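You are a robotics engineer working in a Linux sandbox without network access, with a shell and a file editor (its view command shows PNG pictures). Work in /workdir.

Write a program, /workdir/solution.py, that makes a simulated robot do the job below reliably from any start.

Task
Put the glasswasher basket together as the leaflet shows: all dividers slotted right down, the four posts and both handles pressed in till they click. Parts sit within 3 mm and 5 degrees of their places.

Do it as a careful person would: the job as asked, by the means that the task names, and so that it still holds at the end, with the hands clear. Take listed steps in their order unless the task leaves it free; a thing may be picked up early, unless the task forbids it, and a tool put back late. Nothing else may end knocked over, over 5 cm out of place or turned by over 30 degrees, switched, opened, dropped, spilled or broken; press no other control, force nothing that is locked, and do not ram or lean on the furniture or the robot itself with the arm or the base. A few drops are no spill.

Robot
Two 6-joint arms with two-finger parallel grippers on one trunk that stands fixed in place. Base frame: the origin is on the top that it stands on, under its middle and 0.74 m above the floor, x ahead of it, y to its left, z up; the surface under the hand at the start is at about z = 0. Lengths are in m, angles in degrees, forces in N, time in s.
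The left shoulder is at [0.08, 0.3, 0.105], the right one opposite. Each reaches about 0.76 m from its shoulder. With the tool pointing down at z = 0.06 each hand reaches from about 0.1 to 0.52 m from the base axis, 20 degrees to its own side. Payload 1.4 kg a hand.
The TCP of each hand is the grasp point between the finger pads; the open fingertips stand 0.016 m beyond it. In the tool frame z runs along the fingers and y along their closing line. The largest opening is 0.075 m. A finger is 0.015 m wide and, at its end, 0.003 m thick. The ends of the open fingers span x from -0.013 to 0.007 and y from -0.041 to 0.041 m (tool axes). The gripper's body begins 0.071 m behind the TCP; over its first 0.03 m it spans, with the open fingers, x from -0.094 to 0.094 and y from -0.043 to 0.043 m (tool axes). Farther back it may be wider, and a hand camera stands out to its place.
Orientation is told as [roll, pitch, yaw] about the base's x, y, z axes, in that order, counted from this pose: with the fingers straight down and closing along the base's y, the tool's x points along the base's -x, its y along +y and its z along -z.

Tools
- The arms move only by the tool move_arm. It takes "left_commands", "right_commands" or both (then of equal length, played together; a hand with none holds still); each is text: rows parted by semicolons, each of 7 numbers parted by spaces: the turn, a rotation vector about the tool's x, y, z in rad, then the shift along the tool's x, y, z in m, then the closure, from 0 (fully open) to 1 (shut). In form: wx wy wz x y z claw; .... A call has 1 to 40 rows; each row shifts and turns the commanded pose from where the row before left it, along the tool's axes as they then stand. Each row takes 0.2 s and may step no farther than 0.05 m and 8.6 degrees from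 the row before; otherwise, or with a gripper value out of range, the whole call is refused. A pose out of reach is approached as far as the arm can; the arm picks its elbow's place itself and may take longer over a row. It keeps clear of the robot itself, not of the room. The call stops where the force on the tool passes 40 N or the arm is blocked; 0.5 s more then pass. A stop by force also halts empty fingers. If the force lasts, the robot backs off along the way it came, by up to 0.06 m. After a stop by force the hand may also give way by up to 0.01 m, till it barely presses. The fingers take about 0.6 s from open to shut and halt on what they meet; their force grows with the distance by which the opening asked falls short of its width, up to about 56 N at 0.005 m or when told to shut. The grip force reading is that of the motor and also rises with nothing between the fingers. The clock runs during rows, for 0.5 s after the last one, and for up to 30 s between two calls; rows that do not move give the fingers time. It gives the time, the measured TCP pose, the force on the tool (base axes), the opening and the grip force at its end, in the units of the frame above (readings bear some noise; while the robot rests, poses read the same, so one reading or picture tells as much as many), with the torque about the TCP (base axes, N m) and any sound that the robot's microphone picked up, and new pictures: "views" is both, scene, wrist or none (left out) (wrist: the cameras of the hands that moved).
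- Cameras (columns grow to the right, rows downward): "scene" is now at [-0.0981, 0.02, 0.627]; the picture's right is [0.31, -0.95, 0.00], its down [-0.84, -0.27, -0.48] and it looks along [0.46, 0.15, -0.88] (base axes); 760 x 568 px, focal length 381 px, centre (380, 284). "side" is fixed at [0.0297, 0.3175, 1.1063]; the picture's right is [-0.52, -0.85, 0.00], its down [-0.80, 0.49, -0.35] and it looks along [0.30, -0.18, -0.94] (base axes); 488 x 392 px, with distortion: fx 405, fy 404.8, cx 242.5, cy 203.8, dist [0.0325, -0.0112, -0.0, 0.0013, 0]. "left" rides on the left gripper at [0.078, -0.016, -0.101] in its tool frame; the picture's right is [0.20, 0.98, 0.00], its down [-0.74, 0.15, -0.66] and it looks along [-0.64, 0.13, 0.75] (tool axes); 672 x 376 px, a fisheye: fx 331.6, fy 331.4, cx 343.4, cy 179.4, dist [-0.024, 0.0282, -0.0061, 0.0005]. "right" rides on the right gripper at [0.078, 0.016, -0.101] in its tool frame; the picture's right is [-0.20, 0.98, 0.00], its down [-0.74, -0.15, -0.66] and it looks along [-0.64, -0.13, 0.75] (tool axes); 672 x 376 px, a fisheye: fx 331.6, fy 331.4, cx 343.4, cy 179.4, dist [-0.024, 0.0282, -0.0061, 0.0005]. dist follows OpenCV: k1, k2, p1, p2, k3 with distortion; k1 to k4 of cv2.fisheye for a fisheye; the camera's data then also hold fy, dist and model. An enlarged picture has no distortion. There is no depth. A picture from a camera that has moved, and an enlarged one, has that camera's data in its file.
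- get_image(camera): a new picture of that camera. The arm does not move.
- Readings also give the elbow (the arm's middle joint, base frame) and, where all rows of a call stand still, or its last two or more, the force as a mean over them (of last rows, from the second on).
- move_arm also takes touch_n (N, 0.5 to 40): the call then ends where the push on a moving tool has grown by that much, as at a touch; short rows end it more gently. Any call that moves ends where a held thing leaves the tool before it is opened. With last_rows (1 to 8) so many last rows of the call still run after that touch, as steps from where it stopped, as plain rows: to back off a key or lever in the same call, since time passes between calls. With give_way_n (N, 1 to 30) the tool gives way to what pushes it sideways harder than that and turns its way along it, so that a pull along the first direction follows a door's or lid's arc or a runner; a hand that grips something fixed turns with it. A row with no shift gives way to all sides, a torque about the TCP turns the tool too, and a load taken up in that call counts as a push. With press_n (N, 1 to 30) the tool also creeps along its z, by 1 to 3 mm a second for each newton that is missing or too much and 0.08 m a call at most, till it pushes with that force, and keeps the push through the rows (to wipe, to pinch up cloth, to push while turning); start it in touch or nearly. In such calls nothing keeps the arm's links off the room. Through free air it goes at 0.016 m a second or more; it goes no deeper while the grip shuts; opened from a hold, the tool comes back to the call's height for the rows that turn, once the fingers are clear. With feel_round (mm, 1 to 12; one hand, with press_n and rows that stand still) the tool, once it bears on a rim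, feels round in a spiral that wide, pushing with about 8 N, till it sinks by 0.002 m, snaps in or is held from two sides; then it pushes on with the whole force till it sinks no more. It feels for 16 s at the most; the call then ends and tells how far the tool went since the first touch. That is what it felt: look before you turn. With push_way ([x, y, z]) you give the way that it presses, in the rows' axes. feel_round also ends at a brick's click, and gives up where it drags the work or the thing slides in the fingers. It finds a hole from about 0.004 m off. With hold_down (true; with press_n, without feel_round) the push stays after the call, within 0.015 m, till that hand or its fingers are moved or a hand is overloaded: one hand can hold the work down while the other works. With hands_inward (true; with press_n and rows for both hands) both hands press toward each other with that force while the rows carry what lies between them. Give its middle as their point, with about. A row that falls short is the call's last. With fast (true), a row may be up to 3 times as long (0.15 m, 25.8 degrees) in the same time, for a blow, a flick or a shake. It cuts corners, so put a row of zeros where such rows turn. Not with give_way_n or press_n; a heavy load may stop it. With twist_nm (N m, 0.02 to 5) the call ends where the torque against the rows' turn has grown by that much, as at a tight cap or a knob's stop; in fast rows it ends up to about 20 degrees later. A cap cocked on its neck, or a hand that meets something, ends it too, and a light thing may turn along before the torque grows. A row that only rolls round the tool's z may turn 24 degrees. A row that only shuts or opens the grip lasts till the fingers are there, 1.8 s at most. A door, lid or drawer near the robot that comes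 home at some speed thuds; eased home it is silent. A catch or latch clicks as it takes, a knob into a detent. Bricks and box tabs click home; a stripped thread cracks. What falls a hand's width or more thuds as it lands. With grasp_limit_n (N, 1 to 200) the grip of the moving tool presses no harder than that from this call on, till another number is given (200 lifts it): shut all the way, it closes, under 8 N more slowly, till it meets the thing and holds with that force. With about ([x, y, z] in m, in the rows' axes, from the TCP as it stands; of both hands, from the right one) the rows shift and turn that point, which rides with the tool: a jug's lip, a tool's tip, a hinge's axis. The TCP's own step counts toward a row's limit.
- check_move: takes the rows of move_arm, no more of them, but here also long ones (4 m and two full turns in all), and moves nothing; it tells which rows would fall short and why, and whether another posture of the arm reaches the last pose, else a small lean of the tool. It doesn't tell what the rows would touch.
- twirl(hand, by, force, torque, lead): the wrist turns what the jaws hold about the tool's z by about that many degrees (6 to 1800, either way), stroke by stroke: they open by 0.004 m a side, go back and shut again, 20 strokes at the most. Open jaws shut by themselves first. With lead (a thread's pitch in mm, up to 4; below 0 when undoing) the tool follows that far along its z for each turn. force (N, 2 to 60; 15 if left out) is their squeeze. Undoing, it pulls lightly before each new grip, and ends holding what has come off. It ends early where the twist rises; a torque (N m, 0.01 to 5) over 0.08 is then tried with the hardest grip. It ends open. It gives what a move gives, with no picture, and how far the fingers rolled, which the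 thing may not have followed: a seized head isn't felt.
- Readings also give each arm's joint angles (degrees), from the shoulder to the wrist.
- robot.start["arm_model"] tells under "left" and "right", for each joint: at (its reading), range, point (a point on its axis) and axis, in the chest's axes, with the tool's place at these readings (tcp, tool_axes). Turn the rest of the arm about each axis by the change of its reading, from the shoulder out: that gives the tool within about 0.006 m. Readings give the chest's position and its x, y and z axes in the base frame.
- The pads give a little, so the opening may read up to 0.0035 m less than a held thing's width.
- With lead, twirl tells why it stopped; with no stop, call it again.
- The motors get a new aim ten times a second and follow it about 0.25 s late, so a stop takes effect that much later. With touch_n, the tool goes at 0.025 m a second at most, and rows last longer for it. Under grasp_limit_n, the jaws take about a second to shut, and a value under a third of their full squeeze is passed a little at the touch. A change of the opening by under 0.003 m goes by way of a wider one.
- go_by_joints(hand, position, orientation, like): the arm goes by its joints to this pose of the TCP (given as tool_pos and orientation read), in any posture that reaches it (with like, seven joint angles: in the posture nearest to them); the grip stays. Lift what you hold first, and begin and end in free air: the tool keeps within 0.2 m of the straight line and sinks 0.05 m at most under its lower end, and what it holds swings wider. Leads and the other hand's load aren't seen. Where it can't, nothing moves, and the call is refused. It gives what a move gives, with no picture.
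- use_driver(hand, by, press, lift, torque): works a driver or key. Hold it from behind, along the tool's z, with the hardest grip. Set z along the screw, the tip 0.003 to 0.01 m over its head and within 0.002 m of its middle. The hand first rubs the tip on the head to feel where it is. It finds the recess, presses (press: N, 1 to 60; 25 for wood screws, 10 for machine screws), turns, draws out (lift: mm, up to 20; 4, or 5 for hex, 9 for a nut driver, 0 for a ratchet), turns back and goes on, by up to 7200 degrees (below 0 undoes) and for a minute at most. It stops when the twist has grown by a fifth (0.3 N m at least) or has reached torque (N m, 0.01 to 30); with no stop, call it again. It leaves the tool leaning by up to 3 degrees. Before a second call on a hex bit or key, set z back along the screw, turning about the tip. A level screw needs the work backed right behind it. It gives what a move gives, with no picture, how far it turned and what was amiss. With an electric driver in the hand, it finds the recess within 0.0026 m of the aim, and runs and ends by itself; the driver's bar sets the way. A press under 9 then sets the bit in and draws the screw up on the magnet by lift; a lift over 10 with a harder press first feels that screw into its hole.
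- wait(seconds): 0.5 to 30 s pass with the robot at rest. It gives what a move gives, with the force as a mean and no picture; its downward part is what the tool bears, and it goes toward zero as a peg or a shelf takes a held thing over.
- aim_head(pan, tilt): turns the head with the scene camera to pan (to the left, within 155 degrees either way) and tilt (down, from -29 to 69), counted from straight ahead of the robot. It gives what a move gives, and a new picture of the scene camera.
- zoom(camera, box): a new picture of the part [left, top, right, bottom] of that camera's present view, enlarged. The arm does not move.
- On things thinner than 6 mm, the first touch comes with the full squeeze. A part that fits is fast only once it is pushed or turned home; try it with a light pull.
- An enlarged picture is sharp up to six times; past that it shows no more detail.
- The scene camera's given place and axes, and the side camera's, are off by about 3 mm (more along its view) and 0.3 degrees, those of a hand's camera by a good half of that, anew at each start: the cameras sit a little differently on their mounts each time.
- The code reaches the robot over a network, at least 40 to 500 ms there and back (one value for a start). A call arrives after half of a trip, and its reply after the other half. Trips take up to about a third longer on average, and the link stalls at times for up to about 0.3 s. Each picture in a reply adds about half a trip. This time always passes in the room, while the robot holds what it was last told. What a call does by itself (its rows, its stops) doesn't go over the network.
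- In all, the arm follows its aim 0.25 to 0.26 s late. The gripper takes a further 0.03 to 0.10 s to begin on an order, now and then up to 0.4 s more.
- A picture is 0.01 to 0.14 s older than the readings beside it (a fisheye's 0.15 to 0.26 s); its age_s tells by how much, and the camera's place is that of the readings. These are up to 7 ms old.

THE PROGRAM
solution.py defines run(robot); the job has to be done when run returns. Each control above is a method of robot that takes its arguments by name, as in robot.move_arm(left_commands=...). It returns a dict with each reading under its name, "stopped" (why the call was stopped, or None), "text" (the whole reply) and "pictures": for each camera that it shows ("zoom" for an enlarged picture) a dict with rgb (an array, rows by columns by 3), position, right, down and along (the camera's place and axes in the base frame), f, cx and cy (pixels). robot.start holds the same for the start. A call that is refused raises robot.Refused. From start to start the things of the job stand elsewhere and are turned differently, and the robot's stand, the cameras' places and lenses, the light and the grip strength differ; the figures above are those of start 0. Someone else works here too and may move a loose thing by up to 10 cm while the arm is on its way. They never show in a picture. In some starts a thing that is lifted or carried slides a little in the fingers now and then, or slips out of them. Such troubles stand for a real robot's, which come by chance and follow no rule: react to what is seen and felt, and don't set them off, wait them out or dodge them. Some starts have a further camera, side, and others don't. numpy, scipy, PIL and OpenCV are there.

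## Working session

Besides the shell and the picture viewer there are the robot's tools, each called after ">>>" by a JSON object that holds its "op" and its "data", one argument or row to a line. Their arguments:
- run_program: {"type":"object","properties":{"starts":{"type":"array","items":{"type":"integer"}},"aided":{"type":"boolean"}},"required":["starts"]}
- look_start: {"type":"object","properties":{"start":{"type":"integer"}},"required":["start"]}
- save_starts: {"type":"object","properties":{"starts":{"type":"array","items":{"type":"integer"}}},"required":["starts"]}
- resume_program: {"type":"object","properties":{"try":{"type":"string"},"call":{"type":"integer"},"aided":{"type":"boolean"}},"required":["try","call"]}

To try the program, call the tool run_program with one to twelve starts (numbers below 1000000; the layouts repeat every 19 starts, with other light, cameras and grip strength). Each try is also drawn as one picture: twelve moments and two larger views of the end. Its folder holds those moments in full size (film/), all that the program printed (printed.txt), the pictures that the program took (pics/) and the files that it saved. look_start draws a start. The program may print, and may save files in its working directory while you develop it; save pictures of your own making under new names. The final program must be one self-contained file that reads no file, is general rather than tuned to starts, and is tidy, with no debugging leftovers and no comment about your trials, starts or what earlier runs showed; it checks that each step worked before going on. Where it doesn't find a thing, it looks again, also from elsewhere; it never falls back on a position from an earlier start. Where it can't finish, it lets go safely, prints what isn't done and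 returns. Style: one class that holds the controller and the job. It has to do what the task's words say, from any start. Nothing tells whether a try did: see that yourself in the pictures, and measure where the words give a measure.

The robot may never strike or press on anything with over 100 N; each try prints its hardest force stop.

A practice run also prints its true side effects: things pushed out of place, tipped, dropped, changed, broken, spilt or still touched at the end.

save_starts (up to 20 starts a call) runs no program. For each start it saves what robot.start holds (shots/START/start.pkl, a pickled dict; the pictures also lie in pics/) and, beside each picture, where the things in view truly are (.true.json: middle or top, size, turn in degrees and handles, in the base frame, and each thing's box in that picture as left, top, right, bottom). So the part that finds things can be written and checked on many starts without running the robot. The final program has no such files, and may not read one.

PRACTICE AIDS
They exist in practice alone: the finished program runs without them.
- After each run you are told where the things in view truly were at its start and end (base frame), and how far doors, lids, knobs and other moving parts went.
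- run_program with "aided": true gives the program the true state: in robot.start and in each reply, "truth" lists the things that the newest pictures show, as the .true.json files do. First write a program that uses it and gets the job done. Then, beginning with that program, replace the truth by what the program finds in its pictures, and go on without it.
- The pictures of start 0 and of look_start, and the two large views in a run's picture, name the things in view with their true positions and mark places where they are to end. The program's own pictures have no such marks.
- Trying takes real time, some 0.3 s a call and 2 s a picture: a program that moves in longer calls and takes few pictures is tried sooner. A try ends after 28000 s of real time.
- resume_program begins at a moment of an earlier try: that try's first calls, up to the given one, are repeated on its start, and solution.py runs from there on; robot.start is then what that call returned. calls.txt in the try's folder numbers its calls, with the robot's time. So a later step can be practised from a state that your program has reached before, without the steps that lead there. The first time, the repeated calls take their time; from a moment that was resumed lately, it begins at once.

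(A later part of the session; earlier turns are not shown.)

```bash
cd /workdir; cat src/f_steps.py
```

```text
    # ------------------------------------------------------------ steps

    def survey(self):
        """Finds the basket and the pans, and where the hands truly are."""
        unknown = (Record(boxes=np.array([(.4, 0, 0, .3, 1, .095)])), pose())
        self.fixtures.append(unknown)
        for arm in self.arms:
            self.park(arm)
        self.fixtures.pop()
        self.find_basket()
        for pan in self.pans:
            self.find_pan(pan)
        self.fence_off_leaflet()
        for arm in self.arms:
            self.calibrate(arm)
            self.park(arm)

    def fence_off_leaflet(self):
        """The leaflet leans close behind the basket, between the pans."""
        middle = self.basket[:3, 3]
        side = unit(self.pans[0].pose[:3, 3] - self.pans[1].pose[:3, 3])
        ahead = np.cross(side, Z) * np.sign(np.cross(side, Z) @ middle)
        depth = ((corners_of([(BASKET, self.basket)]) - middle) @ ahead).max() + .02
        foot = frame(middle + depth * ahead, [ahead, np.cross(Z, ahead), Z])
        self.fixtures.append((Record(boxes=np.array([(.05, 0, .14, .05, .21, .14)])),
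                              foot @ pose(turn=18 * DEG * Y)))

    def calibrate(self, arm):
        middle = self.basket[:3, 3]
        toward = unit((middle - arm.points[0]) * (1, 1, 0))
        heading = pose(turn=np.arctan2(toward[1], toward[0]) * Z)
        choices = np.array(list(product((.08, .12, .16, .2), (10, 20, 30))))
        tools = np.array([pose(middle - short * toward + .16 * Z) @ heading @ pose(turn=-tilt * DEG * Y) @ HAND_DOWN
                          for short, tilt in choices])
        costs = self.stance_costs(arm, tools, FULL_OPENING, lambda T: raised(T, -.02), self.things())
        for index in np.argsort(costs + choices @ (10, .05))[:3]:
            self.travel(arm, tools[index])
            with suppress(RuntimeError):
                return self.locate_hand(arm, self.assembly(), self.basket)
        raise RuntimeError(f'the {arm.side} hand cannot be located')

    def fetch(self, kind, places):
        """Takes a part that stands loose in the basket, or else one from its pan; gives the arm."""
        pan = next(pan for pan, stock in zip(self.pans, STOCKS) if any(each is kind for each, _ in stock))
        if self.loose:
            stock, where, group, things = self.loose, self.basket, self.assembly(), []
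        else:
            self.find_pan(pan)
            stock, where, group = pan.parts, pan.pose, pan.parts + pan.racks
            things = placed(self.basket, self.assembly())
        sources = [T for each, T in placed(self.basket, self.loose) + placed(pan.pose, pan.parts) if each is kind]
        if not sources:
            raise RuntimeError(f'no {kind.name} is left')
        plan = self.plan(kind, sources, places, 0 if self.loose else None)
        arm, tool = plan.arm, plan.pose @ plan.grip
        top = corners_of([(kind, plan.pose)])[:, 2].max()
        arm.opening = max(kind.thickness + .016, .028)
        arm.tried.append(tool)
        self.travel(arm, over(tool, top))
        for station in (over(tool, top - .018), tool):
            self.locate_hand(arm, group, where, things)
            self.settle(arm, station)
        self.set_opening(arm, 0)
        if not self.holds(arm, kind):
            raise RuntimeError(f'the fingers missed the {kind.name}')
        grip = inv(plan.pose) @ self.tool(arm)
        grip = pose(grip[:3, 3] * (1, 0, 1), np.cross(grip[:3, 1], Y)) @ pose(turn=turn_of(grip))
        stock.pop([i for i, (each, _) in enumerate(stock) if each is kind][plan.source])
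        arm.load = Record(kind=kind, grip=grip, first_grip=grip, slide=np.zeros(6), plan=plan, pan=pan)
        arm.tried.clear()
        self.snapped = False
        self.lift(arm)
        return arm

    def lift(self, arm):
        """Raises the held part clear, starting with a light pull; one that is fast is let go again."""
        kind, start, before = arm.load.kind, arm.command, self.load_in_basket(arm)[:3, 3]
        if (np.abs(before) > (.19, .15, .075)).any():
            return self.glide(arm, raised(start, .045), step=.008)
        if not self.snapped:
            self.glide(arm, raised(start, .03), step=.008)
            if self.load_in_basket(arm)[2, 3] > before[2] + .012 or self.upward_force(arm) > -8:
                return self.glide(arm, raised(start, max(.03, .09 - before[2])), step=.008)
            self.glide(arm, start)
        self.snapped = kind.pins
        self.leave(arm, final=True)
        raise RuntimeError(f'the {kind.name} is fast')

    def come_down(self, arm, command, sway):
        """Reaches a pose from above with every joint turning the same way each time."""
        above = raised(command, .03)
        aside = tool_at(arm, joints_for(arm, above) + sway)
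        self.glide(arm, raised(arm.command, above[2, 3] - arm.command[2, 3]), aside, aside, above, above,
                   *between(above, command, .006), step=.009, rest=3)

    def miss(self, arm, local, height=None, share=.8):
        """Looks where the held part is.  Gives how far its ends are from their places, its lean,
        and the command that takes away a share of the miss and, if wanted, brings it to a height."""
        seen = self.sight_load(arm)
        goal, ends = self.basket @ local, arm.load.kind.ends
        off = inv(goal) @ seen
        rise = 0 if height is None else height - off[2, 3]
        wanted = goal @ pose(off[:3, 3] * (1 - share, 1 - share, 1) + share * rise * Z, (1 - share) * turn_of(off))
        command = corrected(arm, wanted @ inv(seen) @ corrected(arm, arm.command), -1)
        return apply(off, ends) - ends, np.linalg.norm(off[:2, 2]), command

    def load_in_basket(self, arm):
        return inv(self.basket) @ self.tool(arm) @ inv(arm.load.grip)

    def height(self, arm, local):
        return (self.load_in_basket(arm) - local)[2, 3]

    def enter(self, arm, local):
        """Brings the held part close over its place, then tries it lightly till it goes in."""
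        kind = arm.load.kind
        q = joints_for(arm, arm.command)
        rise = q - joints_for(arm, raised(arm.command, -.018))
        sway = np.sign(rise) * np.maximum(np.array([1.2, 2, 2, 2, 2, 2.5]) * DEG - np.abs(rise), 0)
        self.sight_load(arm)
        command = corrected(arm, raised(self.basket @ local, kind.entry + .01) @ arm.load.grip, -1)
        for share in (1, .8, .6, .6, .6):
            self.come_down(arm, command, sway)
            ends, lean, command = self.miss(arm, local, kind.entry + .005, share)
            if np.abs(ends[:, :2]).max() < 2.2 * MM and np.ptp(ends[:, 2]) < 3 * MM and lean < 1.5 * DEG:
                break
        for count, depth in enumerate([.014] + [.001] * 9):
            self.come_down(arm, raised(command, -depth), sway)
            aside = min(count, 2.2) * np.array([np.cos(2.4 * count), np.sin(2.4 * count)])
            ends, _, command = self.miss(arm, flat(*aside) @ local)
            if ends[:, 2].max() < kind.entry - .0045 and np.abs(ends[:, 1]).max() < .005:
                return
        raise RuntimeError(f'the {kind.name} does not go in')

    def slot_down(self, arm, local):
        """Lowers a divider in its channels; where its slots meet others, it may need a shove."""
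        self.glide(arm, raised(arm.command, .04 - self.height(arm, local)), step=.005)
        ends, _, command = self.miss(arm, local)
        if np.abs(ends[:, 1]).max() > .005 or ends[:, 2].max() > .054:
            raise RuntimeError(f'the {arm.load.kind.name} has missed its channel')
        self.glide(arm, command, raised(command, .02 - self.height(arm, local)), step=.003)
        lengthwise = (self.basket @ local)[:3, 0]
        for shove in (.005, -.005, .009, -.009):
            if self.height(arm, local) > .027:
                self.glide(arm, pose(shove * lengthwise) @ arm.command, arm.command, step=.002)
        if self.height(arm, local) > .027:
            self.glide(arm, self.reading(arm))
        else:
            self.glide(arm, raised(arm.command, -.002 - self.height(arm, local)), step=.004)

    def press_home(self, arm, local):
        """Pushes a handle or a post straight down, harder and harder, till it snaps in."""
        self.glide(arm, raised(arm.command, -self.height(arm, local)), step=.003)
        resting, start, q = arm.command, self.reading(arm), joints_for(arm, arm.command)
        lever = (self.basket @ local - self.tool(arm))[:3, 3]
        give = jacobian(arm, q).T @ np.r_[-Z, np.cross(Z, lever)] / STIFFNESS
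        for force in np.arange(2.5, 21, 2.5):
            if self.snapped or np.linalg.norm((self.reading(arm) - start)[:3, 3]) > .012:
                break
            self.glide(arm, tool_at(arm, q + force * give), step=.004, rest=1)
        self.glide(arm, resting)
        if not self.snapped and self.miss(arm, local)[0][:, 2].max() > .008:
            raise RuntimeError(f'the {arm.load.kind.name} has missed its hole')

    def release(self, arm):
        opening, arm.load = arm.load.kind.thickness + .012, None
        self.set_opening(arm, opening)
        self.glide(arm, raised(arm.command, .04))
        self.park(arm)

    def inspect(self, kind, guesses):
        """Measures a part that stands near one of these poses in the basket."""
        view = self.follow_basket([(kind, T) for T in guesses])
        view.things = placed(self.basket, [each for each in self.assembly() if each[1] is not guesses[0]])
        result = max((fit([(kind, pose())], view, self.basket @ guess, (1, .5, .3), (1, .5, 1.5), enough=.6)
                      for guess in guesses), key=lambda result: result.quality)
        return inv(self.basket) @ result.pose if result.quality > .5 else None

    def leave(self, arm, final):
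        """Lets the held part go in the basket and notes how it stands there; tells if it is done."""
        kind, last = arm.load.kind, self.load_in_basket(arm)
        places = next(places for each, places in STEPS if each is kind)
        last, place = min(product(last @ kind.turns, places),
                          key=lambda pair: np.abs((pair[0] - pair[1]) * (1, 1, 1, 10)).sum())
        self.loose.append((kind, last))
        self.release(arm)
        self.loose.clear()
        stands = self.inspect(kind, [place, last] if last[2, 3] > place[2, 3] + .01 else [place])
        done = self.snapped or final and not kind.pins and sits(kind, stands, place)
        if done:
            self.seated.append((kind, place))
        else:
            self.loose.append((kind, last if stands is None else stands))
        return done

    def install(self, arm, places):
        """Puts the held part in the place that was planned for it, if its grip allows."""
        kind, plan = arm.load.kind, arm.load.plan
        options = [(*self.fitting_costs(arm, kind, place, arm.load.grip[None]), place) for place in places]
        _, (goal,), place = min(options, key=lambda option: option[0][0] + 10 * (option[2] is not plan.place))
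        final, local = place is plan.goal or len(places) == 1, inv(self.basket) @ goal
        self.travel(arm, raised(goal, kind.entry + HOVER) @ arm.load.grip)
        if self.check_basket(self.basket_view()) < .55:
            raise RuntimeError('the basket is not where it was')
        self.enter(arm, local)
        if not kind.pins:
            self.slot_down(arm, local)
        elif final:
            self.press_home(arm, local)
        else:
            self.glide(arm, raised(arm.command, .004 - self.height(arm, local)), step=.003)
        if not self.leave(arm, final) and final:
            raise RuntimeError(f'the {kind.name} is not right down')

    def seek(self, arm):
        """Looks for a part that has slipped out: in its place, and where it was taken from."""
        kind, plan, pan = arm.load.kind, arm.load.plan, arm.load.pan
        self.release(arm)
        stands = self.inspect(kind, [plan.place, inv(self.basket) @ plan.pose])
        if stands is not None and (np.abs(stands[:2, 3]) < (.19, .15)).all():
            self.loose.append((kind, stands))
        elif stands is not None:
            pan.parts.append((kind, inv(pan.pose) @ self.basket @ stands))
        else:
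            print(f'A {kind.name} has slipped out and is lost')

    def recover(self):
        """Gets the hands clear after a step has failed, and looks where the basket is."""
        for arm in self.arms:
            if arm.load and not self.holds(arm, arm.load.kind):
                self.seek(arm)
            if not arm.load and arm.opening == 0:
                self.set_opening(arm, .035)
            if arm.load:
                self.glide(arm, self.reading(arm))
                self.lift(arm)
            elif self.tool(arm)[2, 3] < .15:
                self.glide(arm, raised(self.reading(arm), .01), raised(self.reading(arm), .06))
            self.park(arm)
        self.follow_basket()

    def put_back(self, arm):
        """Sets the held part down where it was taken from."""
        tool = arm.load.plan.pose @ arm.load.grip
        with suppress(*self.failures):
            self.travel(arm, raised(tool, .035))
        for _ in range(60):
            if self.tool(arm)[2, 3] > tool[2, 3] and self.upward_force(arm) < 8:
                self.glide(arm, raised(arm.command, -.005))
        self.release(arm)

    def open_places(self, places):
        return [place for place in places if not any(place is taken for _, taken in self.seated)]

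    def fit_next(self, kind, places):
        """Fits one more part, trying again after what goes wrong."""
        count, failures = len(self.seated), 0
        while len(self.seated) == count:
            try:
                if failures:
                    self.recover()
                if len(self.seated) == count:
                    self.install(next((arm for arm in self.arms if arm.load), None) or self.fetch(kind, places), places)
            except self.failures as failure:
                failures += 1
                if failures == ATTEMPTS:
                    raise
                print('Trying again:', failure)

    def run(self):
        try:
            self.survey()
            for kind, places in STEPS:
                while self.open_places(places):
                    self.fit_next(kind, self.open_places(places))
            self.seated = [(kind, place) for kind, place in self.seated
                           if sits(kind, self.inspect(kind, [place]), place)]
        except self.failures as failure:
            print('Stopped:', failure)
            for arm in self.arms:
                with suppress(*self.failures):
                    (self.put_back if arm.load else self.park)(arm)
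        for kind, places in STEPS:
            if self.open_places(places):
                print(f'Not done: {len(self.open_places(places))} of the {kind.name}s')


def run(robot):
    BasketAssembly(robot).run()
```

```bash
cd /workdir; ls runs | tail -15; cat brief.sh; cat dev/debug.py; cat dev/st.py; cat dev/refit.py; cat build.sh
```

```text
023_start3
023_start7
023_start9
024_start159657
024_start166570
024_start18227
024_start271771
024_start312369
024_start349922
024_start4115
024_start510129
024_start716551
024_start770742
024_start8520
024_start912347
#!/bin/bash
# brief.sh log : only plans, notes and poor fits
awk '/^ *fit/{split($0,a,"q="); if (a[2]+0<'${Q:-0.7}') print; next} /^ *(\*|plan)|^(recover|cpu|RuntimeError|[A-Za-z]*Error)|heard|stop/{print}' $1 | sed -E 's/ +/ /g; s/\[ /[/g; s/ \]/]/g; s/ cpu [0-9.]+//' | cut -c1-${W:-150}


# ================================================================ debug
import time, pickle, traceback, os, sys
np.set_printoptions(precision=2, suppress=True, linewidth=220)
LOG = open('log.txt', 'w', buffering=1)
_print = print
def say(*a): _print(*a, file=LOG)
PRINTED = []
def print(*a): PRINTED.append(' '.join(map(str, a))); say(' * PRINT', *a); _print(*a)
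def overlay(view, m, T):
    im = cv2.resize(np.uint8(np.clip(view.image[:, :, ::-1], 0, 255)), None, fx=1.5, fy=1.5, interpolation=cv2.INTER_CUBIC)
    for u, f, e in zip(project(view, apply(T, m.points))[0], m.found, m.error):
        if np.abs(u).max() < 5000:
            cv2.circle(im, tuple(int(a) for a in ((u + .5) * 1.5 - .5) * 16), 18, (0, 255, 0) if f and abs(e) < 1 else (0, 255, 255) if f else (255, 0, 255), -1, cv2.LINE_AA, 4)
    return im
_solve, COUNT = solve, [0]
os.makedirs('fits', exist_ok=True)
def solve(sightings, doubts, enough=.75, tries=4, start=0):
    t = time.process_time(); r = _solve(sightings, doubts, enough, tries, start); group = sightings[0][0]
    if doubts[0].sigma[0] < .11 * DEG and r.quality > .55: return r
    COUNT[0] += 1
    say('   fit %d %s q=%.2f %s %s' % (COUNT[0], group[0][0].name[:6], r.quality, r.shares, [int(m.telling.sum()) for m in r.matches]), *[np.round(np.r_[x[:3] / DEG, x[3:] / MM], 1) for x in r.state], 'cpu %.2f' % (time.process_time() - t))
    index = lambda k: next((i for i, x in enumerate(SHAPES) if x is k), None)
    names = lambda g: [(index(k), T) for k, T in g if index(k) is not None]
    pickle.dump(dict(truth=Spy.truth, doubts=[vars(d) for d in doubts], enough=enough, tries=tries, start=start, places=r.places, quality=r.quality, state=r.state,
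        sightings=[(names(g), T, dict(call=v.call, gain=v.gain, pose=v.pose, focal=v.focal, centre=v.centre, things=names(v.things), balls=np.float32(v.balls)), n) for g, T, v, n in sightings]), open('fits/%03d.pkl' % COUNT[0], 'wb'))
    return r
SHAPES = [BASKET, LONG, CROSS, HANDLE, POST] + [k for r in RACKS for k, _ in r]
class Spy:
    truth = None
    def __init__(s, robot): s.robot = robot; s.start = robot.start; s.Refused = robot.Refused; s.n = 0; s.pics = 0
    def __getattr__(s, name):
        def call(**k):
            r = getattr(s.robot, name)(**k); s.n += 1; s.last = r
            if name == 'zoom' and r.get('truth'): Spy.truth = {**(Spy.truth or {}), k['camera']: r['truth']}
            return r
        return call
def desc(g): return '(%d,%d,%d)' % (round(g[0, 3] * 1e3), round(g[2, 3] * 1e3), round(np.degrees(np.arccos(min(1, -g[2, 2])))))
class Debug(BasketAssembly):
    def __init__(s, robot): super().__init__(Spy(robot)); s.moves = []
    def note(s, *v): say(' *', *[np.round(a * 1e3, 1).tolist() if isinstance(a, np.ndarray) and v[0] == 'align' else round(float(a), 4) if isinstance(a, float) else a for a in v])
    def miss(s, arm, local, *a, **k):
        r = super().miss(arm, local, *a, **k); s.note('align', r[0], 'lean %.1f' % (r[1] / DEG)); return r
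    def inspect(s, kind, guesses):
        r = super().inspect(kind, guesses); s.note('align', 'inspect', kind.name, len(guesses), None if r is None else apply(inv(guesses[0]) @ r, kind.ends) - kind.ends); return r
    def view(s, camera, picture, correction):
        v = super().view(camera, picture, correction); v.call = s.robot.n; v.gain = s.gains[camera]; return v
    def play(s, arm, commands, rest=2, **o):
        commands = list(commands); want = commands[-1] if commands else arm.command
        try: return super().play(arm, commands, rest, **o)
        finally: s.played(arm, commands, want, o)
    def played(s, arm, commands, want, o):
        st = s.state; M = s.reading(arm); h = arm.side
        extra = [l for l in st['text'].split('\n') if 'reach' in l or not l.startswith(('left', 'right', 'chest', 'head', 'time_s'))]
        say('  #%d %s t=%.0f n=%d p %s lag %s %s F %s w %.4f q %s' % (s.robot.n, h[0], st['time_s'], len(commands), M[:3, 3] * 1e3, (want - M)[:3, 3] * 1e3, turn_of(want @ inv(M)) / DEG, st[h + '_force'], st[h + '_gripper_width'], np.round(s.joints(arm) / DEG)), o or '', extra or '')
        s.moves.append((s.robot.n, h, want, {k: v for k, v in st.items() if k != 'pictures'}))
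def traced(name):
    def f(s, *a, **k):
        if name not in ('learn_hand', 'route', 'plan'): say(name, '#%d' % s.robot.n, *[getattr(x, 'name', getattr(x, 'side', '')) or (x[:3, 3] * 1e3 if isinstance(x, np.ndarray) and x.shape == (4, 4) else '') for x in a])
        t = time.process_time()
        if name in ('fetch', 'enter', 'recover'): s.snapshot()
        if name == 'recover': pass
        r = getattr(BasketAssembly, name)(s, *a, **k)
        if name == 'plan': say('  plan', r.arm.side, desc(r.grip), 'cost %.1f' % r.cost, r.pose[:3, 3] * 1e3, 'to', r.place[:3, 3] * 1e3, 'RELAY' * (r.goal is not r.place), 'cpu %.1f' % (time.process_time() - t))
        if name == 'learn_hand': say('  hand', a[0].twist / DEG, a[0].offset * 1e3)
        if name == 'route' and time.process_time() - t > 2: say('  route cpu %.1f' % (time.process_time() - t))
        return r
    return f
for _n in 'survey install fetch plan enter slot_down press_home get_in_step release lift seek put_back find_basket search_pan park learn_hand route calibrate recover'.split():
    if hasattr(BasketAssembly, _n): setattr(Debug, _n, traced(_n))
KINDS = {k.name: k for k in (BASKET, LONG, CROSS, HANDLE, POST)}
PLACES = [p for _, ps in STEPS for p in ps]
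class _P(pickle.Pickler):
    def persistent_id(s, o): return next((str(i) for i, k in enumerate(SHAPES + PLACES) if k is o), None)
class _U(pickle.Unpickler):
    def persistent_load(s, n): return (SHAPES + PLACES)[int(n)]
def snapshot(s):
    d = {k: v for k, v in s.__dict__.items() if k not in ('robot', 'moves', 'state', 'pictures', 'failures')}
    d['pictures'] = {c: {**p, 'rgb': p['rgb'].shape} for c, p in s.pictures.items()}
    _P(open('fits/state%04d.pkl' % s.robot.n, 'wb')).dump(d)
def restore(robot, run, call):
    s = Debug.__new__(Debug); s.__dict__.update(_U(open('/workdir/runs/%s/fits/state%04d.pkl' % (run, call), 'rb')).load())
    for p in s.pictures.values(): p['rgb'] = np.zeros(p['rgb'], np.uint8)
    s.robot = Spy(robot); s.robot.n = call; s.moves = []; s.failures = (RuntimeError, robot.Refused); s.state = s.robot.wait(seconds=.5); return s
Debug.snapshot = snapshot
def guarded(job, f):
    t = time.time()
    try: f()
    except Exception as e: say(traceback.format_exc()); print('ERR', repr(e)[:200])
    say('cpu %.0f real %.0f' % (time.process_time(), time.time() - t)); print('seated', len(job.seated)); pickle.dump(job.moves, open('moves.pkl', 'wb'))
def run(robot):
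    job = Debug(robot); guarded(job, job.run)
def shot(name, view): cv2.imwrite(name + '.jpg', np.uint8(np.clip(view.image[:, :, ::-1], 0, 255)), [1, 90])
# offline access to snapshots: job = load(run, call)
from core import *
import core, pickle
np.set_printoptions(precision=2, suppress=True, linewidth=200)
SHAPES = [BASKET, LONG, CROSS, HANDLE, POST] + [k for r in RACKS for k, _ in r]
PLACES = [p for _, ps in STEPS for p in ps]
class _U(pickle.Unpickler):
    def persistent_load(s, n): return (SHAPES + PLACES)[int(n)]
def moves(run): return pickle.load(open('/workdir/runs/%s/moves.pkl' % run, 'rb'))
def load(run, call):
    s = BasketAssembly.__new__(BasketAssembly); s.__dict__.update(_U(open('/workdir/runs/%s/fits/state%04d.pkl' % (run, call), 'rb')).load())
    s.state = [m for m in moves(run) if m[0] <= call][-1][3]; return s
def desc(g): return '(%d,%d,%d)'%(round(g[0,3]*1e3),round(g[2,3]*1e3),round(np.degrees(np.arccos(min(1,-g[2,2])))))
import sys, pickle, glob, json, os, functools
sys.path.insert(0, '/workdir/dev')
import core
from core import *
np.set_printoptions(precision=2, suppress=True, linewidth=200)
@functools.lru_cache(None)
def picmap(run):
    calls = [l.split() for l in open('/workdir/runs/%s/calls.txt' % run)]
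    pics = sorted((f for f in glob.glob('/workdir/runs/%s/pics/*.png' % run) if not os.path.basename(f).startswith('000')), key=lambda f: int(os.path.basename(f).split('_')[0]))
    ns = [int(c[0]) for c in calls if c[-1] in ('zoom', 'aim_head', 'get_image')]
    return dict(zip(ns[::-1], pics[::-1]))
SHAPES = [BASKET, LONG, CROSS, HANDLE, POST] + [k for r in RACKS for k, _ in r]
def image(run, call, gain): return cv2.GaussianBlur(cv2.imread(picmap(run)[call])[:, :, ::-1].astype(np.float32) * gain, (0, 0), .8)
def load(run, n):
    d = Record(**pickle.load(open('/workdir/runs/%s/fits/%03d.pkl' % (run, n), 'rb'))); G = lambda g: [(SHAPES[i], T) for i, T in g]
    d.doubts = [Record(**x) for x in d.doubts]
    d.sightings = [(G(g), T, Record(**{**v, 'things': G(v['things']), 'image': image(run, v['call'], v['gain'])}), n) for g, T, v, n in d.sightings]
    return d
def overlay(view, m, T, scale=1.5):
    im = cv2.resize(np.uint8(np.clip(view.image[:, :, ::-1], 0, 255)), None, fx=scale, fy=scale, interpolation=cv2.INTER_CUBIC)
    for u, f, e in zip(project(view, apply(T, m.points))[0], m.found, m.error):
        if np.abs(u).max() < 5000:
            cv2.circle(im, tuple(int(a) for a in ((u + .5) * scale - .5) * 16), 18, (0, 255, 0) if f and abs(e) < 1 else (0, 255, 255) if f else (255, 0, 255), -1, cv2.LINE_AA, 4)
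    return im
if __name__ == '__main__':
    rows = []
    for a in sys.argv[1:]:
        if '_' in a: run = a; continue
        d = load(run, int(a)); r = solve(d.sightings, d.doubts, d.enough, d.tries, d.start); print(a, r.quality, d.quality, r.shares)
        rows += [overlay(s[2], m, T, 1) for s, m, T in zip(d.sightings, r.matches, r.places)]
    rows = [cv2.copyMakeBorder(cv2.resize(x, None, fx=672 / x.shape[1], fy=672 / x.shape[1]), 0, 700, 0, 2, 0)[:520] for x in rows]
    k = min(3, len(rows)); rows += [0 * rows[0]] * (-len(rows) % k)
    cv2.imwrite('/tmp/m.png', np.vstack([np.hstack(rows[i:i + k]) for i in range(0, len(rows), k)]))
#!/bin/bash
# build.sh [debug|final]: joins the sources into core.py and writes solution.py
cd /workdir; cat src/[a-z]_*.py > dev/core.py
if [ "$1" = final ]; then cp dev/core.py solution.py; elif [ -n "$1" ]; then cat dev/core.py dev/debug.py > solution.py; [ -f "dev/$1.py" ] && [ "$1" != debug ] && cat "dev/$1.py" >> solution.py; fi; true
```

```bash
cd /workdir; f=$(ls -d runs/024*166570); grep -n "" $f/log.txt | grep -v "^.*play\b" | awk 'length>0' | cut -c1-220 | grep -n -i -E "refus|snap|fail|trying|meet" | head -40
```

```text
144:144: * PRINT Trying again: the left arm fell short
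418:418:  #271 l t=437 n=4 p [488.7 249.7 114.6] lag [ -8.55   2.35 -19.88] [0.5  3.67 0.74] F [-3.7, 0.0, 5.5] w 0.0130 q [ -4.  12. 102.  31.  52. -43.]  ['heard: snap']
472:472: * PRINT Trying again: the left arm fell short
476:476:  #307 l t=493 n=4 p [166.9  76.6 128.6] lag [ 1.44 -4.79 28.1 ] [-4.38 -1.36  0.21] F [0.7, -0.1, -5.2] w 0.0132 q [ 78. -52. 153.  19. 114.  13.]  ['heard: snap']
504:504: * PRINT Trying again: the basket is not in sight
511:511: * PRINT Trying again: stopped in row 13 (left hand): the arm was blocked; the commanded pose is now the measured one
519:519: * PRINT Trying again: stopped in row 12 (left hand): the arm was blocked; the commanded pose is now the measured one
527:527: * PRINT Trying again: stopped in row 12 (left hand): the arm was blocked; the commanded pose is now the measured one
```

```bash
cd /workdir; f=runs/024_start166570; sed -n '385,505p' $f/log.txt | sed -E 's/ +/ /g' | cut -c1-200; tail -n 12 $f/printed.txt | cut -c1-300
```

```text
 fit 107 handle q=0.87 [0.87] [423] [ 0. -0. -0. -0.4 -0.2 -0.4] cpu 0.03
 hand [-1.68 1.48 2.06] [ 3.49 -0.26 -1.73]
 #251 l t=409 n=3 p [613.1 456.2 76.2] lag [ 0.22 -1.15 -10.67] [-0.35 0.85 0.16] F [1.0, 0.5, 1.2] w 0.0298 q [-24. 50. 54. 44. 49. -50.] 
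 #252 l t=410 n=1 p [613.6 454.3 67.5] lag [ 1.15 -0.98 -7.34] [-0.15 0.52 0.37] F [-0.7, -0.5, 0.9] w 0.0298 q [-24. 50. 54. 44. 49. -50.] 
 #253 l t=411 n=1 p [614.8 454.8 64.7] lag [ 0.78 -1.45 -2.63] [-0.04 0.39 0.19] F [-7.0, -3.8, -0.7] w 0.0298 q [-24. 50. 54. 43. 50. -50.] 
 #254 l t=412 n=1 p [615.2 454.1 65.6] lag [ 0.39 -1.08 0.36] [-0.01 0.32 0.16] F [-4.3, -2.4, -1.5] w 0.0298 q [-24. 50. 54. 43. 50. -50.] 
 #255 l t=414 n=0 p [614.7 453.1 68.2] lag [ 0.89 -0.04 -2.23] [0.08 0.12 0.29] F [-6.1, -3.4, -0.1] w 0.0130 q [-24. 50. 54. 44. 50. -50.] 
lift #255 left
 #256 l t=416 n=6 p [616.6 453.6 115. ] lag [-1.01 -0.5 -4.01] [-0.19 1. 0.08] F [-7.2, -3.3, -2.7] w 0.0130 q [-24. 51. 42. 54. 50. -49.] 
install #256 left 
 #257 l t=420 n=12 p [492.9 248.8 157.3] lag [-0.3 -1.48 6.88] [ 0.12 -1.17 -0.04] F [2.3, 1.1, -0.5] w 0.0130 q [ -3. 12. 93. 40. 53. -44.] 
 fit 108 basket q=0.98 [0.98] [1429] [ 0. -0.1 -0. 0. -0. -0.3] cpu 0.08
enter #258 left [177. -0. 56.]
 fit 109 basket q=0.93 [0.93] [838] [ 0.1 -0.2 0.1 -0. -0.2 -0.8] cpu 0.06
 fit 110 handle q=0.76 [0.88 0.61 0.78] [130, 118, 391] [-0.6 0.5 0.3 0.5 0.5 0.8] [ 0.4 -0.3 -0.2 2.6 1.4 2.6] cpu 0.42
 hand [-0.89 1.38 1.78] [ 1.57 4.01 -2.15]
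 #261 l t=424 n=12 p [487.7 249.5 146.9] lag [ 1.37 -1.38 -4.51] [-0.52 0.2 -0.19] F [0.2, -0.6, 1.8] w 0.0130 q [ -3. 10. 97. 37. 53. -44.] 
 fit 111 basket q=0.94 [0.94] [833] [ 0.1 -0.2 0. 0. 0. -0.8] cpu 0.06
 fit 112 handle q=0.75 [0.86 0.61 0.79] [129, 114, 361] [ 0. 0. 0.1 -0.8 -0.8 0.1] [ 1. -0.2 -0.2 2.8 0.9 3.1] cpu 0.08
 hand [-0.91 1.4 1.65] [ 1.37 3.01 -1.59]
 * align [[-1.5, -0.3, 31.8], [-1.5, -0.2, 31.0]] lean 1.2
 #264 l t=428 n=13 p [492.6 248.1 131.9] lag [ -1.77 -0.02 -13.95] [-0.34 1.07 0.05] F [1.4, 0.6, 7.6] w 0.0130 q [ -4. 12. 100. 33. 52. -43.] 
 fit 113 basket q=0.93 [0.93] [795] [ 0.1 -0.2 0. 0.1 -0.1 -0.8] cpu 0.07
 fit 114 handle q=0.75 [0.92 0.55 0.79] [129, 117, 294] [ 0. -0. 0.1 -1.1 -0.2 0.1] [ 0.7 -0.4 -0.1 2.7 1.1 2.6] cpu 0.08
 hand [-0.96 1.42 1.53] [ 1.74 2.26 -0.82]
 * align [[4.5, 2.1, 16.2], [4.5, 1.5, 17.7]] lean 0.9
 #267 l t=433 n=15 p [489. 248.9 125.6] lag [-1.08 0.87 -8.49] [-0.15 0.89 0.1 ] F [-0.9, 0.5, 2.4] w 0.0130 q [ -4. 12. 101. 33. 52. -43.] 
 fit 115 basket q=0.92 [0.92] [784] [ 0.1 -0.2 0. -0.1 0. -0.8] cpu 0.07
 fit 116 handle q=0.81 [0.93 0.69 0.8 ] [98, 88, 304] [-0.2 0.1 -0.1 0.8 0.8 -1. ] [ 0.4 -0.6 -0.2 3. 1.4 1.9] cpu 0.47
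 hand [-0.79 1.34 1.63] [ 1.58 3.76 -0.74]
 * align [[0.9, 0.5, 9.5], [0.9, 0.6, 10.2]] lean 0.6
press_home #269 left [177. -0. 56.]
 #270 l t=435 n=4 p [489.1 248.9 116.4] lag [-1.17 0.91 -9.15] [-0.15 0.72 0.16] F [0.1, 0.8, 4.3] w 0.0130 q [ -4. 12. 102. 31. 52. -43.] 
 #271 l t=437 n=4 p [488.7 249.7 114.6] lag [ -8.55 2.35 -19.88] [0.5 3.67 0.74] F [-3.7, 0.0, 5.5] w 0.0130 q [ -4. 12. 102. 31. 52. -43.] ['heard: snap']
 #272 l t=438 n=2 p [488.7 248.7 115.3] lag [-0.75 1.15 -8.04] [-0.11 0.83 0.28] F [-1.0, 0.8, 4.0] w 0.0130 q [ -4. 12. 102. 31. 52. -43.] 
release #272 left
 #273 l t=440 n=0 p [488.4 249.1 115.9] lag [-0.44 0.79 -8.62] [-0.15 0.88 0.21] F [0.5, -0.1, 0.0] w 0.0260 q [ -4. 12. 102. 31. 52. -43.] 
 #274 l t=442 n=4 p [488.3 249.8 140.3] lag [-0.33 0.13 6.99] [-0.11 -0.15 0.1 ] F [-0.4, 0.3, -2.7] w 0.0260 q [ -4. 12. 96. 38. 52. -43.] 
park #274 left
 #275 l t=446 n=16 p [299.8 313.6 380.9] lag [-1.85 1.6 -1.13] [-0.57 -0.09 0.66] F [0.3, 0.4, 1.7] w 0.0260 q [ -8. -47. 107. 39. 83. -4.] 
 fit 117 basket q=0.94 [0.94] [1424] [ 0.1 -0.1 -0.1 0.2 0.2 -0.3] cpu 0.07
 fit 118 handle q=0.98 [0.98] [111] [-0.3 0.2 0. -0.2 0.1 -0.6] cpu 0.01
 * align inspect handle 1 [[-0.2, 0.0, -0.4], [-0.2, 0.1, -0.9]]
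fetch #276 handle 
 fit 119 rack q=0.92 [0.92] [374] [-0. -0.1 -0.4 0.1 2.6 -1.9] cpu 0.03
 plan left (-66,68,65) cost 13.8 [762.51 348.3 5.43] to [-177. 0. 56.] cpu 0.3
 #278 l t=452 n=21 p [687.8 399.1 115.1] lag [ 0.55 3.07 -3.87] [-0.34 -0.14 -0.53] F [-6.7, -2.0, -1.6] w 0.0303 q [-19. 55. 46. 27. 43. -32.] 
 fit 120 handle q=0.83 [0.83] [234] [ 0.5 -0.3 -0.2 2.7 1.9 0.5] cpu 0.03
 hand [-1.33 1.39 1.87] [ 4.07 1.65 -4.39]
 #280 l t=454 n=2 p [688.7 401. 100.5] lag [-0.34 2.26 -8.48] [-0.37 -0.03 -0.64] F [2.0, 0.7, 2.1] w 0.0303 q [-19. 55. 49. 23. 43. -32.] 
 #281 l t=455 n=1 p [688.6 400.9 95.8] lag [-1.09 1.72 -7.91] [-0.37 -0.09 -0.67] F [2.8, -0.1, 0.9] w 0.0303 q [-19. 55. 50. 23. 43. -32.] 
 fit 121 handle q=0.85 [0.85] [243] [-0. 0.1 -0. -0.4 -0.1 -0. ] cpu 0.03
 hand [-1.26 1.45 1.92] [ 4.08 1.45 -4.05]
 #283 l t=457 n=3 p [702.1 392.7 77.1] lag [ 2.46 -4.51 -7.44] [-0.2 0.05 -0.37] F [-7.3, -2.1, 0.2] w 0.0303 q [-18. 59. 47. 21. 43. -32.] 
 #284 l t=458 n=1 p [706.2 384.8 76.6] lag [ 1.65 -1.96 -6.6 ] [-0.27 0.37 0.27] F [-8.6, -1.5, -0.5] w 0.0303 q [-17. 60. 46. 20. 44. -31.] 
 #285 l t=459 n=1 p [706.2 384.9 76.7] lag [ 1.36 -0.66 -6.1 ] [-0.15 0.47 0.49] F [-5.8, -2.5, -0.4] w 0.0303 q [-17. 60. 46. 20. 44. -31.] 
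 #286 l t=460 n=1 p [706.7 386.1 75.8] lag [ 0.57 -0.53 -4.67] [-0.41 0.37 0.3 ] F [-5.1, -1.4, 0.0] w 0.0303 q [-17. 60. 46. 20. 44. -31.] 
 #287 l t=462 n=0 p [706.6 384.7 75.5] lag [ 0.66 0.91 -4.35] [-0.07 0.06 0.2 ] F [-1.7, -0.4, 0.8] w 0.0132 q [-17. 60. 46. 21. 44. -30.] 
lift #287 left
 #288 l t=464 n=6 p [706.3 385.1 121.5] lag [ 0.96 0.56 -5.34] [-0.34 0.57 0.02] F [-7.2, -2.5, -1.9] w 0.0132 q [-17. 60. 35. 30. 44. -30.] 
install #288 left 
 #289 l t=472 n=32 p [180.7 69.5 168.4] lag [-2.94 -1.42 2.83] [-1.46 0.01 -0.66] F [0.2, -0.7, 0.2] w 0.0132 q [ 76. -49. 145. 21. 114. 8.] 
 fit 122 basket q=0.96 [0.96] [987] [ 0. -0.1 -0. -0. -0.1 -0.5] cpu 0.07
enter #290 left [-177. 0. 56.]
 fit 123 basket q=0.88 [0.88] [534] [ 0. -0. -0. -0.3 -0.1 -0.4] cpu 0.07
 fit 124 handle q=0.80 [0.89 0.7 0.81] [125, 83, 414] [-0.7 1.2 3.6 5.8 2.1 6. ] [ 0.1 0. -0.1 3.6 1.6 3.2] cpu 0.08
 hand [-0.76 2.64 -1.7 ] [ 6.66 7.33 -11.51]
 #293 l t=476 n=11 p [171.4 71.7 152.6] lag [-0.68 -1.07 3.46] [-1.59 0.03 -0.05] F [-2.0, -1.7, 2.3] w 0.0132 q [ 78. -53. 150. 19. 114. 12.] 
 fit 125 basket q=0.91 [0.91] [604] [ 0.1 -0.1 0. 0.3 -0.1 -0.6] cpu 0.07
 fit 126 handle q=0.83 [0.9 0.79 0.8 ] [129, 84, 372] [ 0.1 0.1 0.4 0.3 -1.2 0.7] [-0.4 0.1 -0.1 3.4 2.5 2.7] cpu 0.09
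 hand [-0.88 2.7 -2.08] [ 6.05 6.21 -12.08]
 * align [[-2.0, 1.7, 21.7], [-2.0, 1.4, 19.0]] lean 1.6
 #296 l t=480 n=13 p [171.5 70.4 152. ] lag [-1.19 -0.52 3.13] [-1.5 -0.15 0.13] F [0.3, -0.3, 2.0] w 0.0131 q [ 78. -54. 152. 17. 115. 12.] 
 fit 127 basket q=0.91 [0.91] [603] [ 0.1 -0.1 -0. -0. 0.1 -0.6] cpu 0.08
 fit 128 handle q=0.82 [0.9 0.74 0.81] [129, 82, 354] [-0. -0. -0. -0.2 0.1 0.2] [-0.3 0. -0.1 3.4 2.4 2.7] cpu 0.08
 hand [-0.87 2.68 -2.03] [ 6.3 6.13 -11.99]
 * align [[1.0, 0.1, 21.5], [1.0, 0.3, 21.6]] lean 0.1
 #299 l t=484 n=11 p [169.3 70.8 137.9] lag [ 0.44 -0.44 2.87] [-1.55 -0.12 0.34] F [1.0, -1.5, 2.0] w 0.0131 q [ 79. -54. 155. 15. 115. 13.] 
 fit 129 basket q=0.91 [0.91] [666] [ 0.1 -0.1 0.1 0.1 -0. -0.8] cpu 0.09
 fit 130 handle q=0.80 [0.98 0.66 0.76] [90, 53, 296] [-0.3 0. 0.1 -0. 1.3 1.3] [-0.6 -0.1 -0.2 2.4 2.4 2.6] cpu 0.09
 hand [-0.61 2.73 -2.12] [ 8.09 5.99 -12.53]
 * align [[-0.6, -0.0, 7.1], [-0.6, -0.0, 7.3]] lean 0.1
press_home #301 left [-177. 0. 56.]
 #302 l t=486 n=3 p [169.5 70.2 132.1] lag [0.29 0.17 1.5 ] [-1.46 -0.08 0.23] F [0.0, 0.1, 1.5] w 0.0131 q [ 79. -54. 156. 13. 115. 13.] 
 #303 l t=488 n=6 p [168.5 71.1 128.9] lag [ -2.06 8.88 -16.07] [ 3.47 0.89 -0.2 ] F [0.6, -2.1, 4.6] w 0.0131 q [ 79. -55. 157. 13. 115. 13.] 
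 #304 l t=490 n=6 p [168.3 71.8 126.8] lag [ -5.6 19.31 -33.72] [ 8.2 1.81 -0.42] F [-2.4, -0.8, 4.2] w 0.0131 q [ 78. -55. 157. 13. 115. 13.] 
 #305 l t=490 n=6 p [168.3 71.8 126.7] lag [ -9.63 31.88 -52.22] [13. 3.14 -0.96] F [-2.5, -1.5, 4.2] w 0.0131 q [ 78. -55. 157. 13. 115. 13.] ["left hand out of reach, approached as far as the arm ca
 * PRINT Trying again: the left arm fell short
recover #305
 #306 l t=491 n=1 p [168.3 71.8 126.7] lag [0. 0. 0.] [-0. -0. -0.] F [-1.6, -1.5, 2.9] w 0.0131 q [ 78. -55. 157. 13. 115. 13.] 
lift #306 left
 #307 l t=493 n=4 p [166.9 76.6 128.6] lag [ 1.44 -4.79 28.1 ] [-4.38 -1.36 0.21] F [0.7, -0.1, -5.2] w 0.0132 q [ 78. -52. 153. 19. 114. 13.] ['heard: snap']
 #308 l t=495 n=2 p [165. 79.2 130.6] lag [ 3.34 -7.39 34.46] [-5.68 -2.3 -0.05] F [4.4, 0.8, -6.6] w 0.0133 q [ 78. -52. 151. 22. 114. 14.] 
park #308 left
get_in_step #308 left
 #310 l t=500 n=17 p [284.4 299.8 296.3] lag [13.55 15.4 83.47] [ 9.4 -18.63 1.23] F [1.8, 0.3, -12.0] w 0.0157 q [-10. -46. 113. 50. 78. 6.] 
park #310 right
 fit 131 basket q=0.01 [0.01] [1495] [ 0. -0. -0.5 0.7 2. -0. ] cpu 0.29
find_basket #311
 fit 132 basket q=0.07 [0.07] [973] [-0. 0. 0. 1.3 -7.2 -1.5] cpu 0.47
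 fit 133 basket q=0.06 [0.06] [959] [-0. -0.2 0.5 5.5 -9.6 -4.4] cpu 0.50
 fit 134 basket q=0.08 [0.08] [1083] [ 0.4 0.3 -2.4 -4. -15.3 4.2] cpu 0.51
 fit 135 basket q=0.07 [0.07] [1065] [ 0. 0.1 -3.3 1.5 -9.2 -1.8] cpu 0.47
 fit 136 basket q=0.06 [0.06] [982] [-0.3 0.1 -0.6 -2.1 2.6 5. ] cpu 0.57
 fit 137 basket q=0.06 [0.06] [986] [-0.5 0.1 -0.2 -1.8 1.1 4.2] cpu 0.49
 fit 138 basket q=0.08 [0.08] [1029] [ 0.1 -0.2 -0.3 2.8 -13.1 8.3] cpu 0.49
 fit 139 basket q=0.08 [0.08] [1030] [ 0.1 0.1 -0.3 3.7 -12.9 8.4] cpu 0.52
 fit 140 basket q=0.08 [0.08] [923] [-0. -0.3 -0.2 0.1 0. 0.1] cpu 0.46
 fit 141 basket q=0.08 [0.08] [911] [-0.3 -0.2 1.2 1.8 4.4 -0.8] cpu 0.45
 fit 142 basket q=0.07 [0.07] [924] [ 0.1 0.2 0.2 -1.5 -0.8 2.9] cpu 0.48
 fit 143 basket q=0.07 [0.07] [920] [ 0.2 0.5 0.4 -3.1 -1.6 3.5] cpu 0.46
 fit 144 basket q=0.11 [0.11] [1390] [0.3 0.2 0.2 0.3 1.2 0.2] cpu 0.48
 fit 145 basket q=0.12 [0.12] [1386] [0.2 0.2 0.1 0.6 1.1 0.2] cpu 0.43
 fit 146 basket q=0.11 [0.11] [1377] [ 0.2 -0.1 0.1 0.2 2.5 0.6] cpu 0.42
 fit 147 basket q=0.13 [0.13] [1367] [ 0.2 0.2 0. 2.4 10.1 -1.7] cpu 0.42
 fit 148 basket q=0.07 [0.07] [934] [-0.4 0.2 0.1 -2.1 -1.6 3.2] cpu 0.42
 fit 149 basket q=0.08 [0.08] [1006] [ 0.3 0.3 2.2 13.1 -15.6 -0.9] cpu 0.44
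 fit 150 basket q=0.07 [0.07] [934] [-0.1 -0.2 0.3 -2.7 -0.8 5. ] cpu 0.45
 fit 151 basket q=0.08 [0.08] [924] [-0.3 0. -1.9 9.2 7.8 10.9] cpu 0.45
 * PRINT Trying again: the basket is not in sight
recover #341
Trying again: the left arm fell short
Trying again: the left arm fell short
Trying again: the basket is not in sight
Trying again: stopped in row 13 (left hand): the arm was blocked; the commanded pose is now the measured one
Trying again: stopped in row 12 (left hand): the arm was blocked; the commanded pose is now the measured one
Trying again: stopped in row 12 (left hand): the arm was blocked; the commanded pose is now the measured one
Stopped: stopped in row 12 (left hand): the arm was blocked; the commanded pose is now the measured one
Not done: 1 of the handles
Not done: 4 of the posts
seated 7
```

```bash
cd /workdir; f=runs/024_start166570; grep -n "#305 l" $f/log.txt | cut -c130-600; sed -n '140,150p' $f/log.txt | sed -E 's/ +/ /g' | cut -c1-420; grep "plan " $f/log.txt | sed -E 's/ +/ /g'; grep -h -o "\[\".*\"\]" runs/02*/log.txt | sed -E 's/[0-9]+(\.[0-9]+)?/N/g' | sort | uniq -c | cut -c1-400
```

```text
-55. 157.  13. 115.  13.]  ["left hand out of reach, approached as far as the arm can: row 1 (row 1: the arm would meet the robot's body; short by 0.004 m and 1.0 degrees)"]
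 #96 l t=164 n=2 p [ 127.9 -232.6 97. ] lag [-0.85 -3.53 -1.88] [-0.43 -0.44 0.11] F [-0.1, 2.2, -0.4] w 0.0273 q [ 87. 40. 60. 48. 112. 32.] 
 fit 39 cross q=0.84 [0.84] [582] [-0. 0. 0. -0.1 0.2 0.3] cpu 0.06
 hand [-0.92 3.13 -0.96] [ 12.86 12.47 -13.5 ]
 #98 l t=165 n=3 p [ 128.9 -240.3 89.5] lag [ 7.2 -7.39 -20.78] [-0.24 -0.6 -0.07] F [0.5, 0.1, 0.9] w 0.0273 q [ 87. 42. 60. 45. 112. 32.] ['left hand out of reach, approached as far as the arm can: row 2 (row 2: the arm would meet the other arm; short by 0.008 m and 0.0 degrees)']
 * PRINT Trying again: the left arm fell short
recover #98
 #99 l t=168 n=6 p [ 130.1 -241.5 147.6] lag [-1.2 1.2 1.9] [0.63 0.05 0.01] F [-0.8, 6.5, -3.8] w 0.0273 q [ 87. 44. 42. 60. 111. 32.] 
park #99 left
get_in_step #99 left
 #101 l t=175 n=28 p [293.4 311.7 384.1] lag [ 1.16 1.46 -0.71] [ 0.37 -0.28 -0.16] F [1.5, -1.9, 2.1] w 0.0273 q [ -7. -48. 107. 38. 84. 0.] 
park #101 right
 plan left (-15,53,40) cost 6.4 [647.19 339.13 4.14] to [ 0. 42.2 6. ] cpu 0.6
 plan left (0,53,35) cost 4.0 [620.37 301.71 4.12] to [ 0. -42.2 6. ] cpu 0.3
 plan left (65,53,35) cost 8.2 [ 107.3 -182.1 3.97] to [-33.8 0. 6. ] cpu 1.1
 plan left (-85,53,5) cost 8.6 [ 107.3 -182.08 3.94] to [-33.8 0. 6. ] cpu 1.0
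 plan left (9,53,15) cost 2.3 [ 175.72 -123.14 3.92] to [33.8 0. 6. ] cpu 0.8
 plan left (9,53,15) cost 2.3 [ 142.69 -151.37 3.86] to [101.4 0. 6. ] cpu 0.5
 plan left (9,53,20) cost 2.1 [211.31 -92.79 3.89] to [-101.4 0. 6. ] cpu 0.4
 plan left (-8,63,50) cost 4.2 [624.8 449.25 5.5 ] to [177. 0. 56.] cpu 0.5
 plan left (-66,68,65) cost 13.8 [762.51 348.3 5.43] to [-177. 0. 56.] cpu 0.3
      3 ["left hand out of reach, approached as far as the arm can: row N (row N: the arm would meet the robot's body; short by N m and N degrees)"]
      1 ["right hand out of reach, approached as far as the arm can: row N (row N: the arm would meet the robot's body; short by N m and N degrees)"]
```

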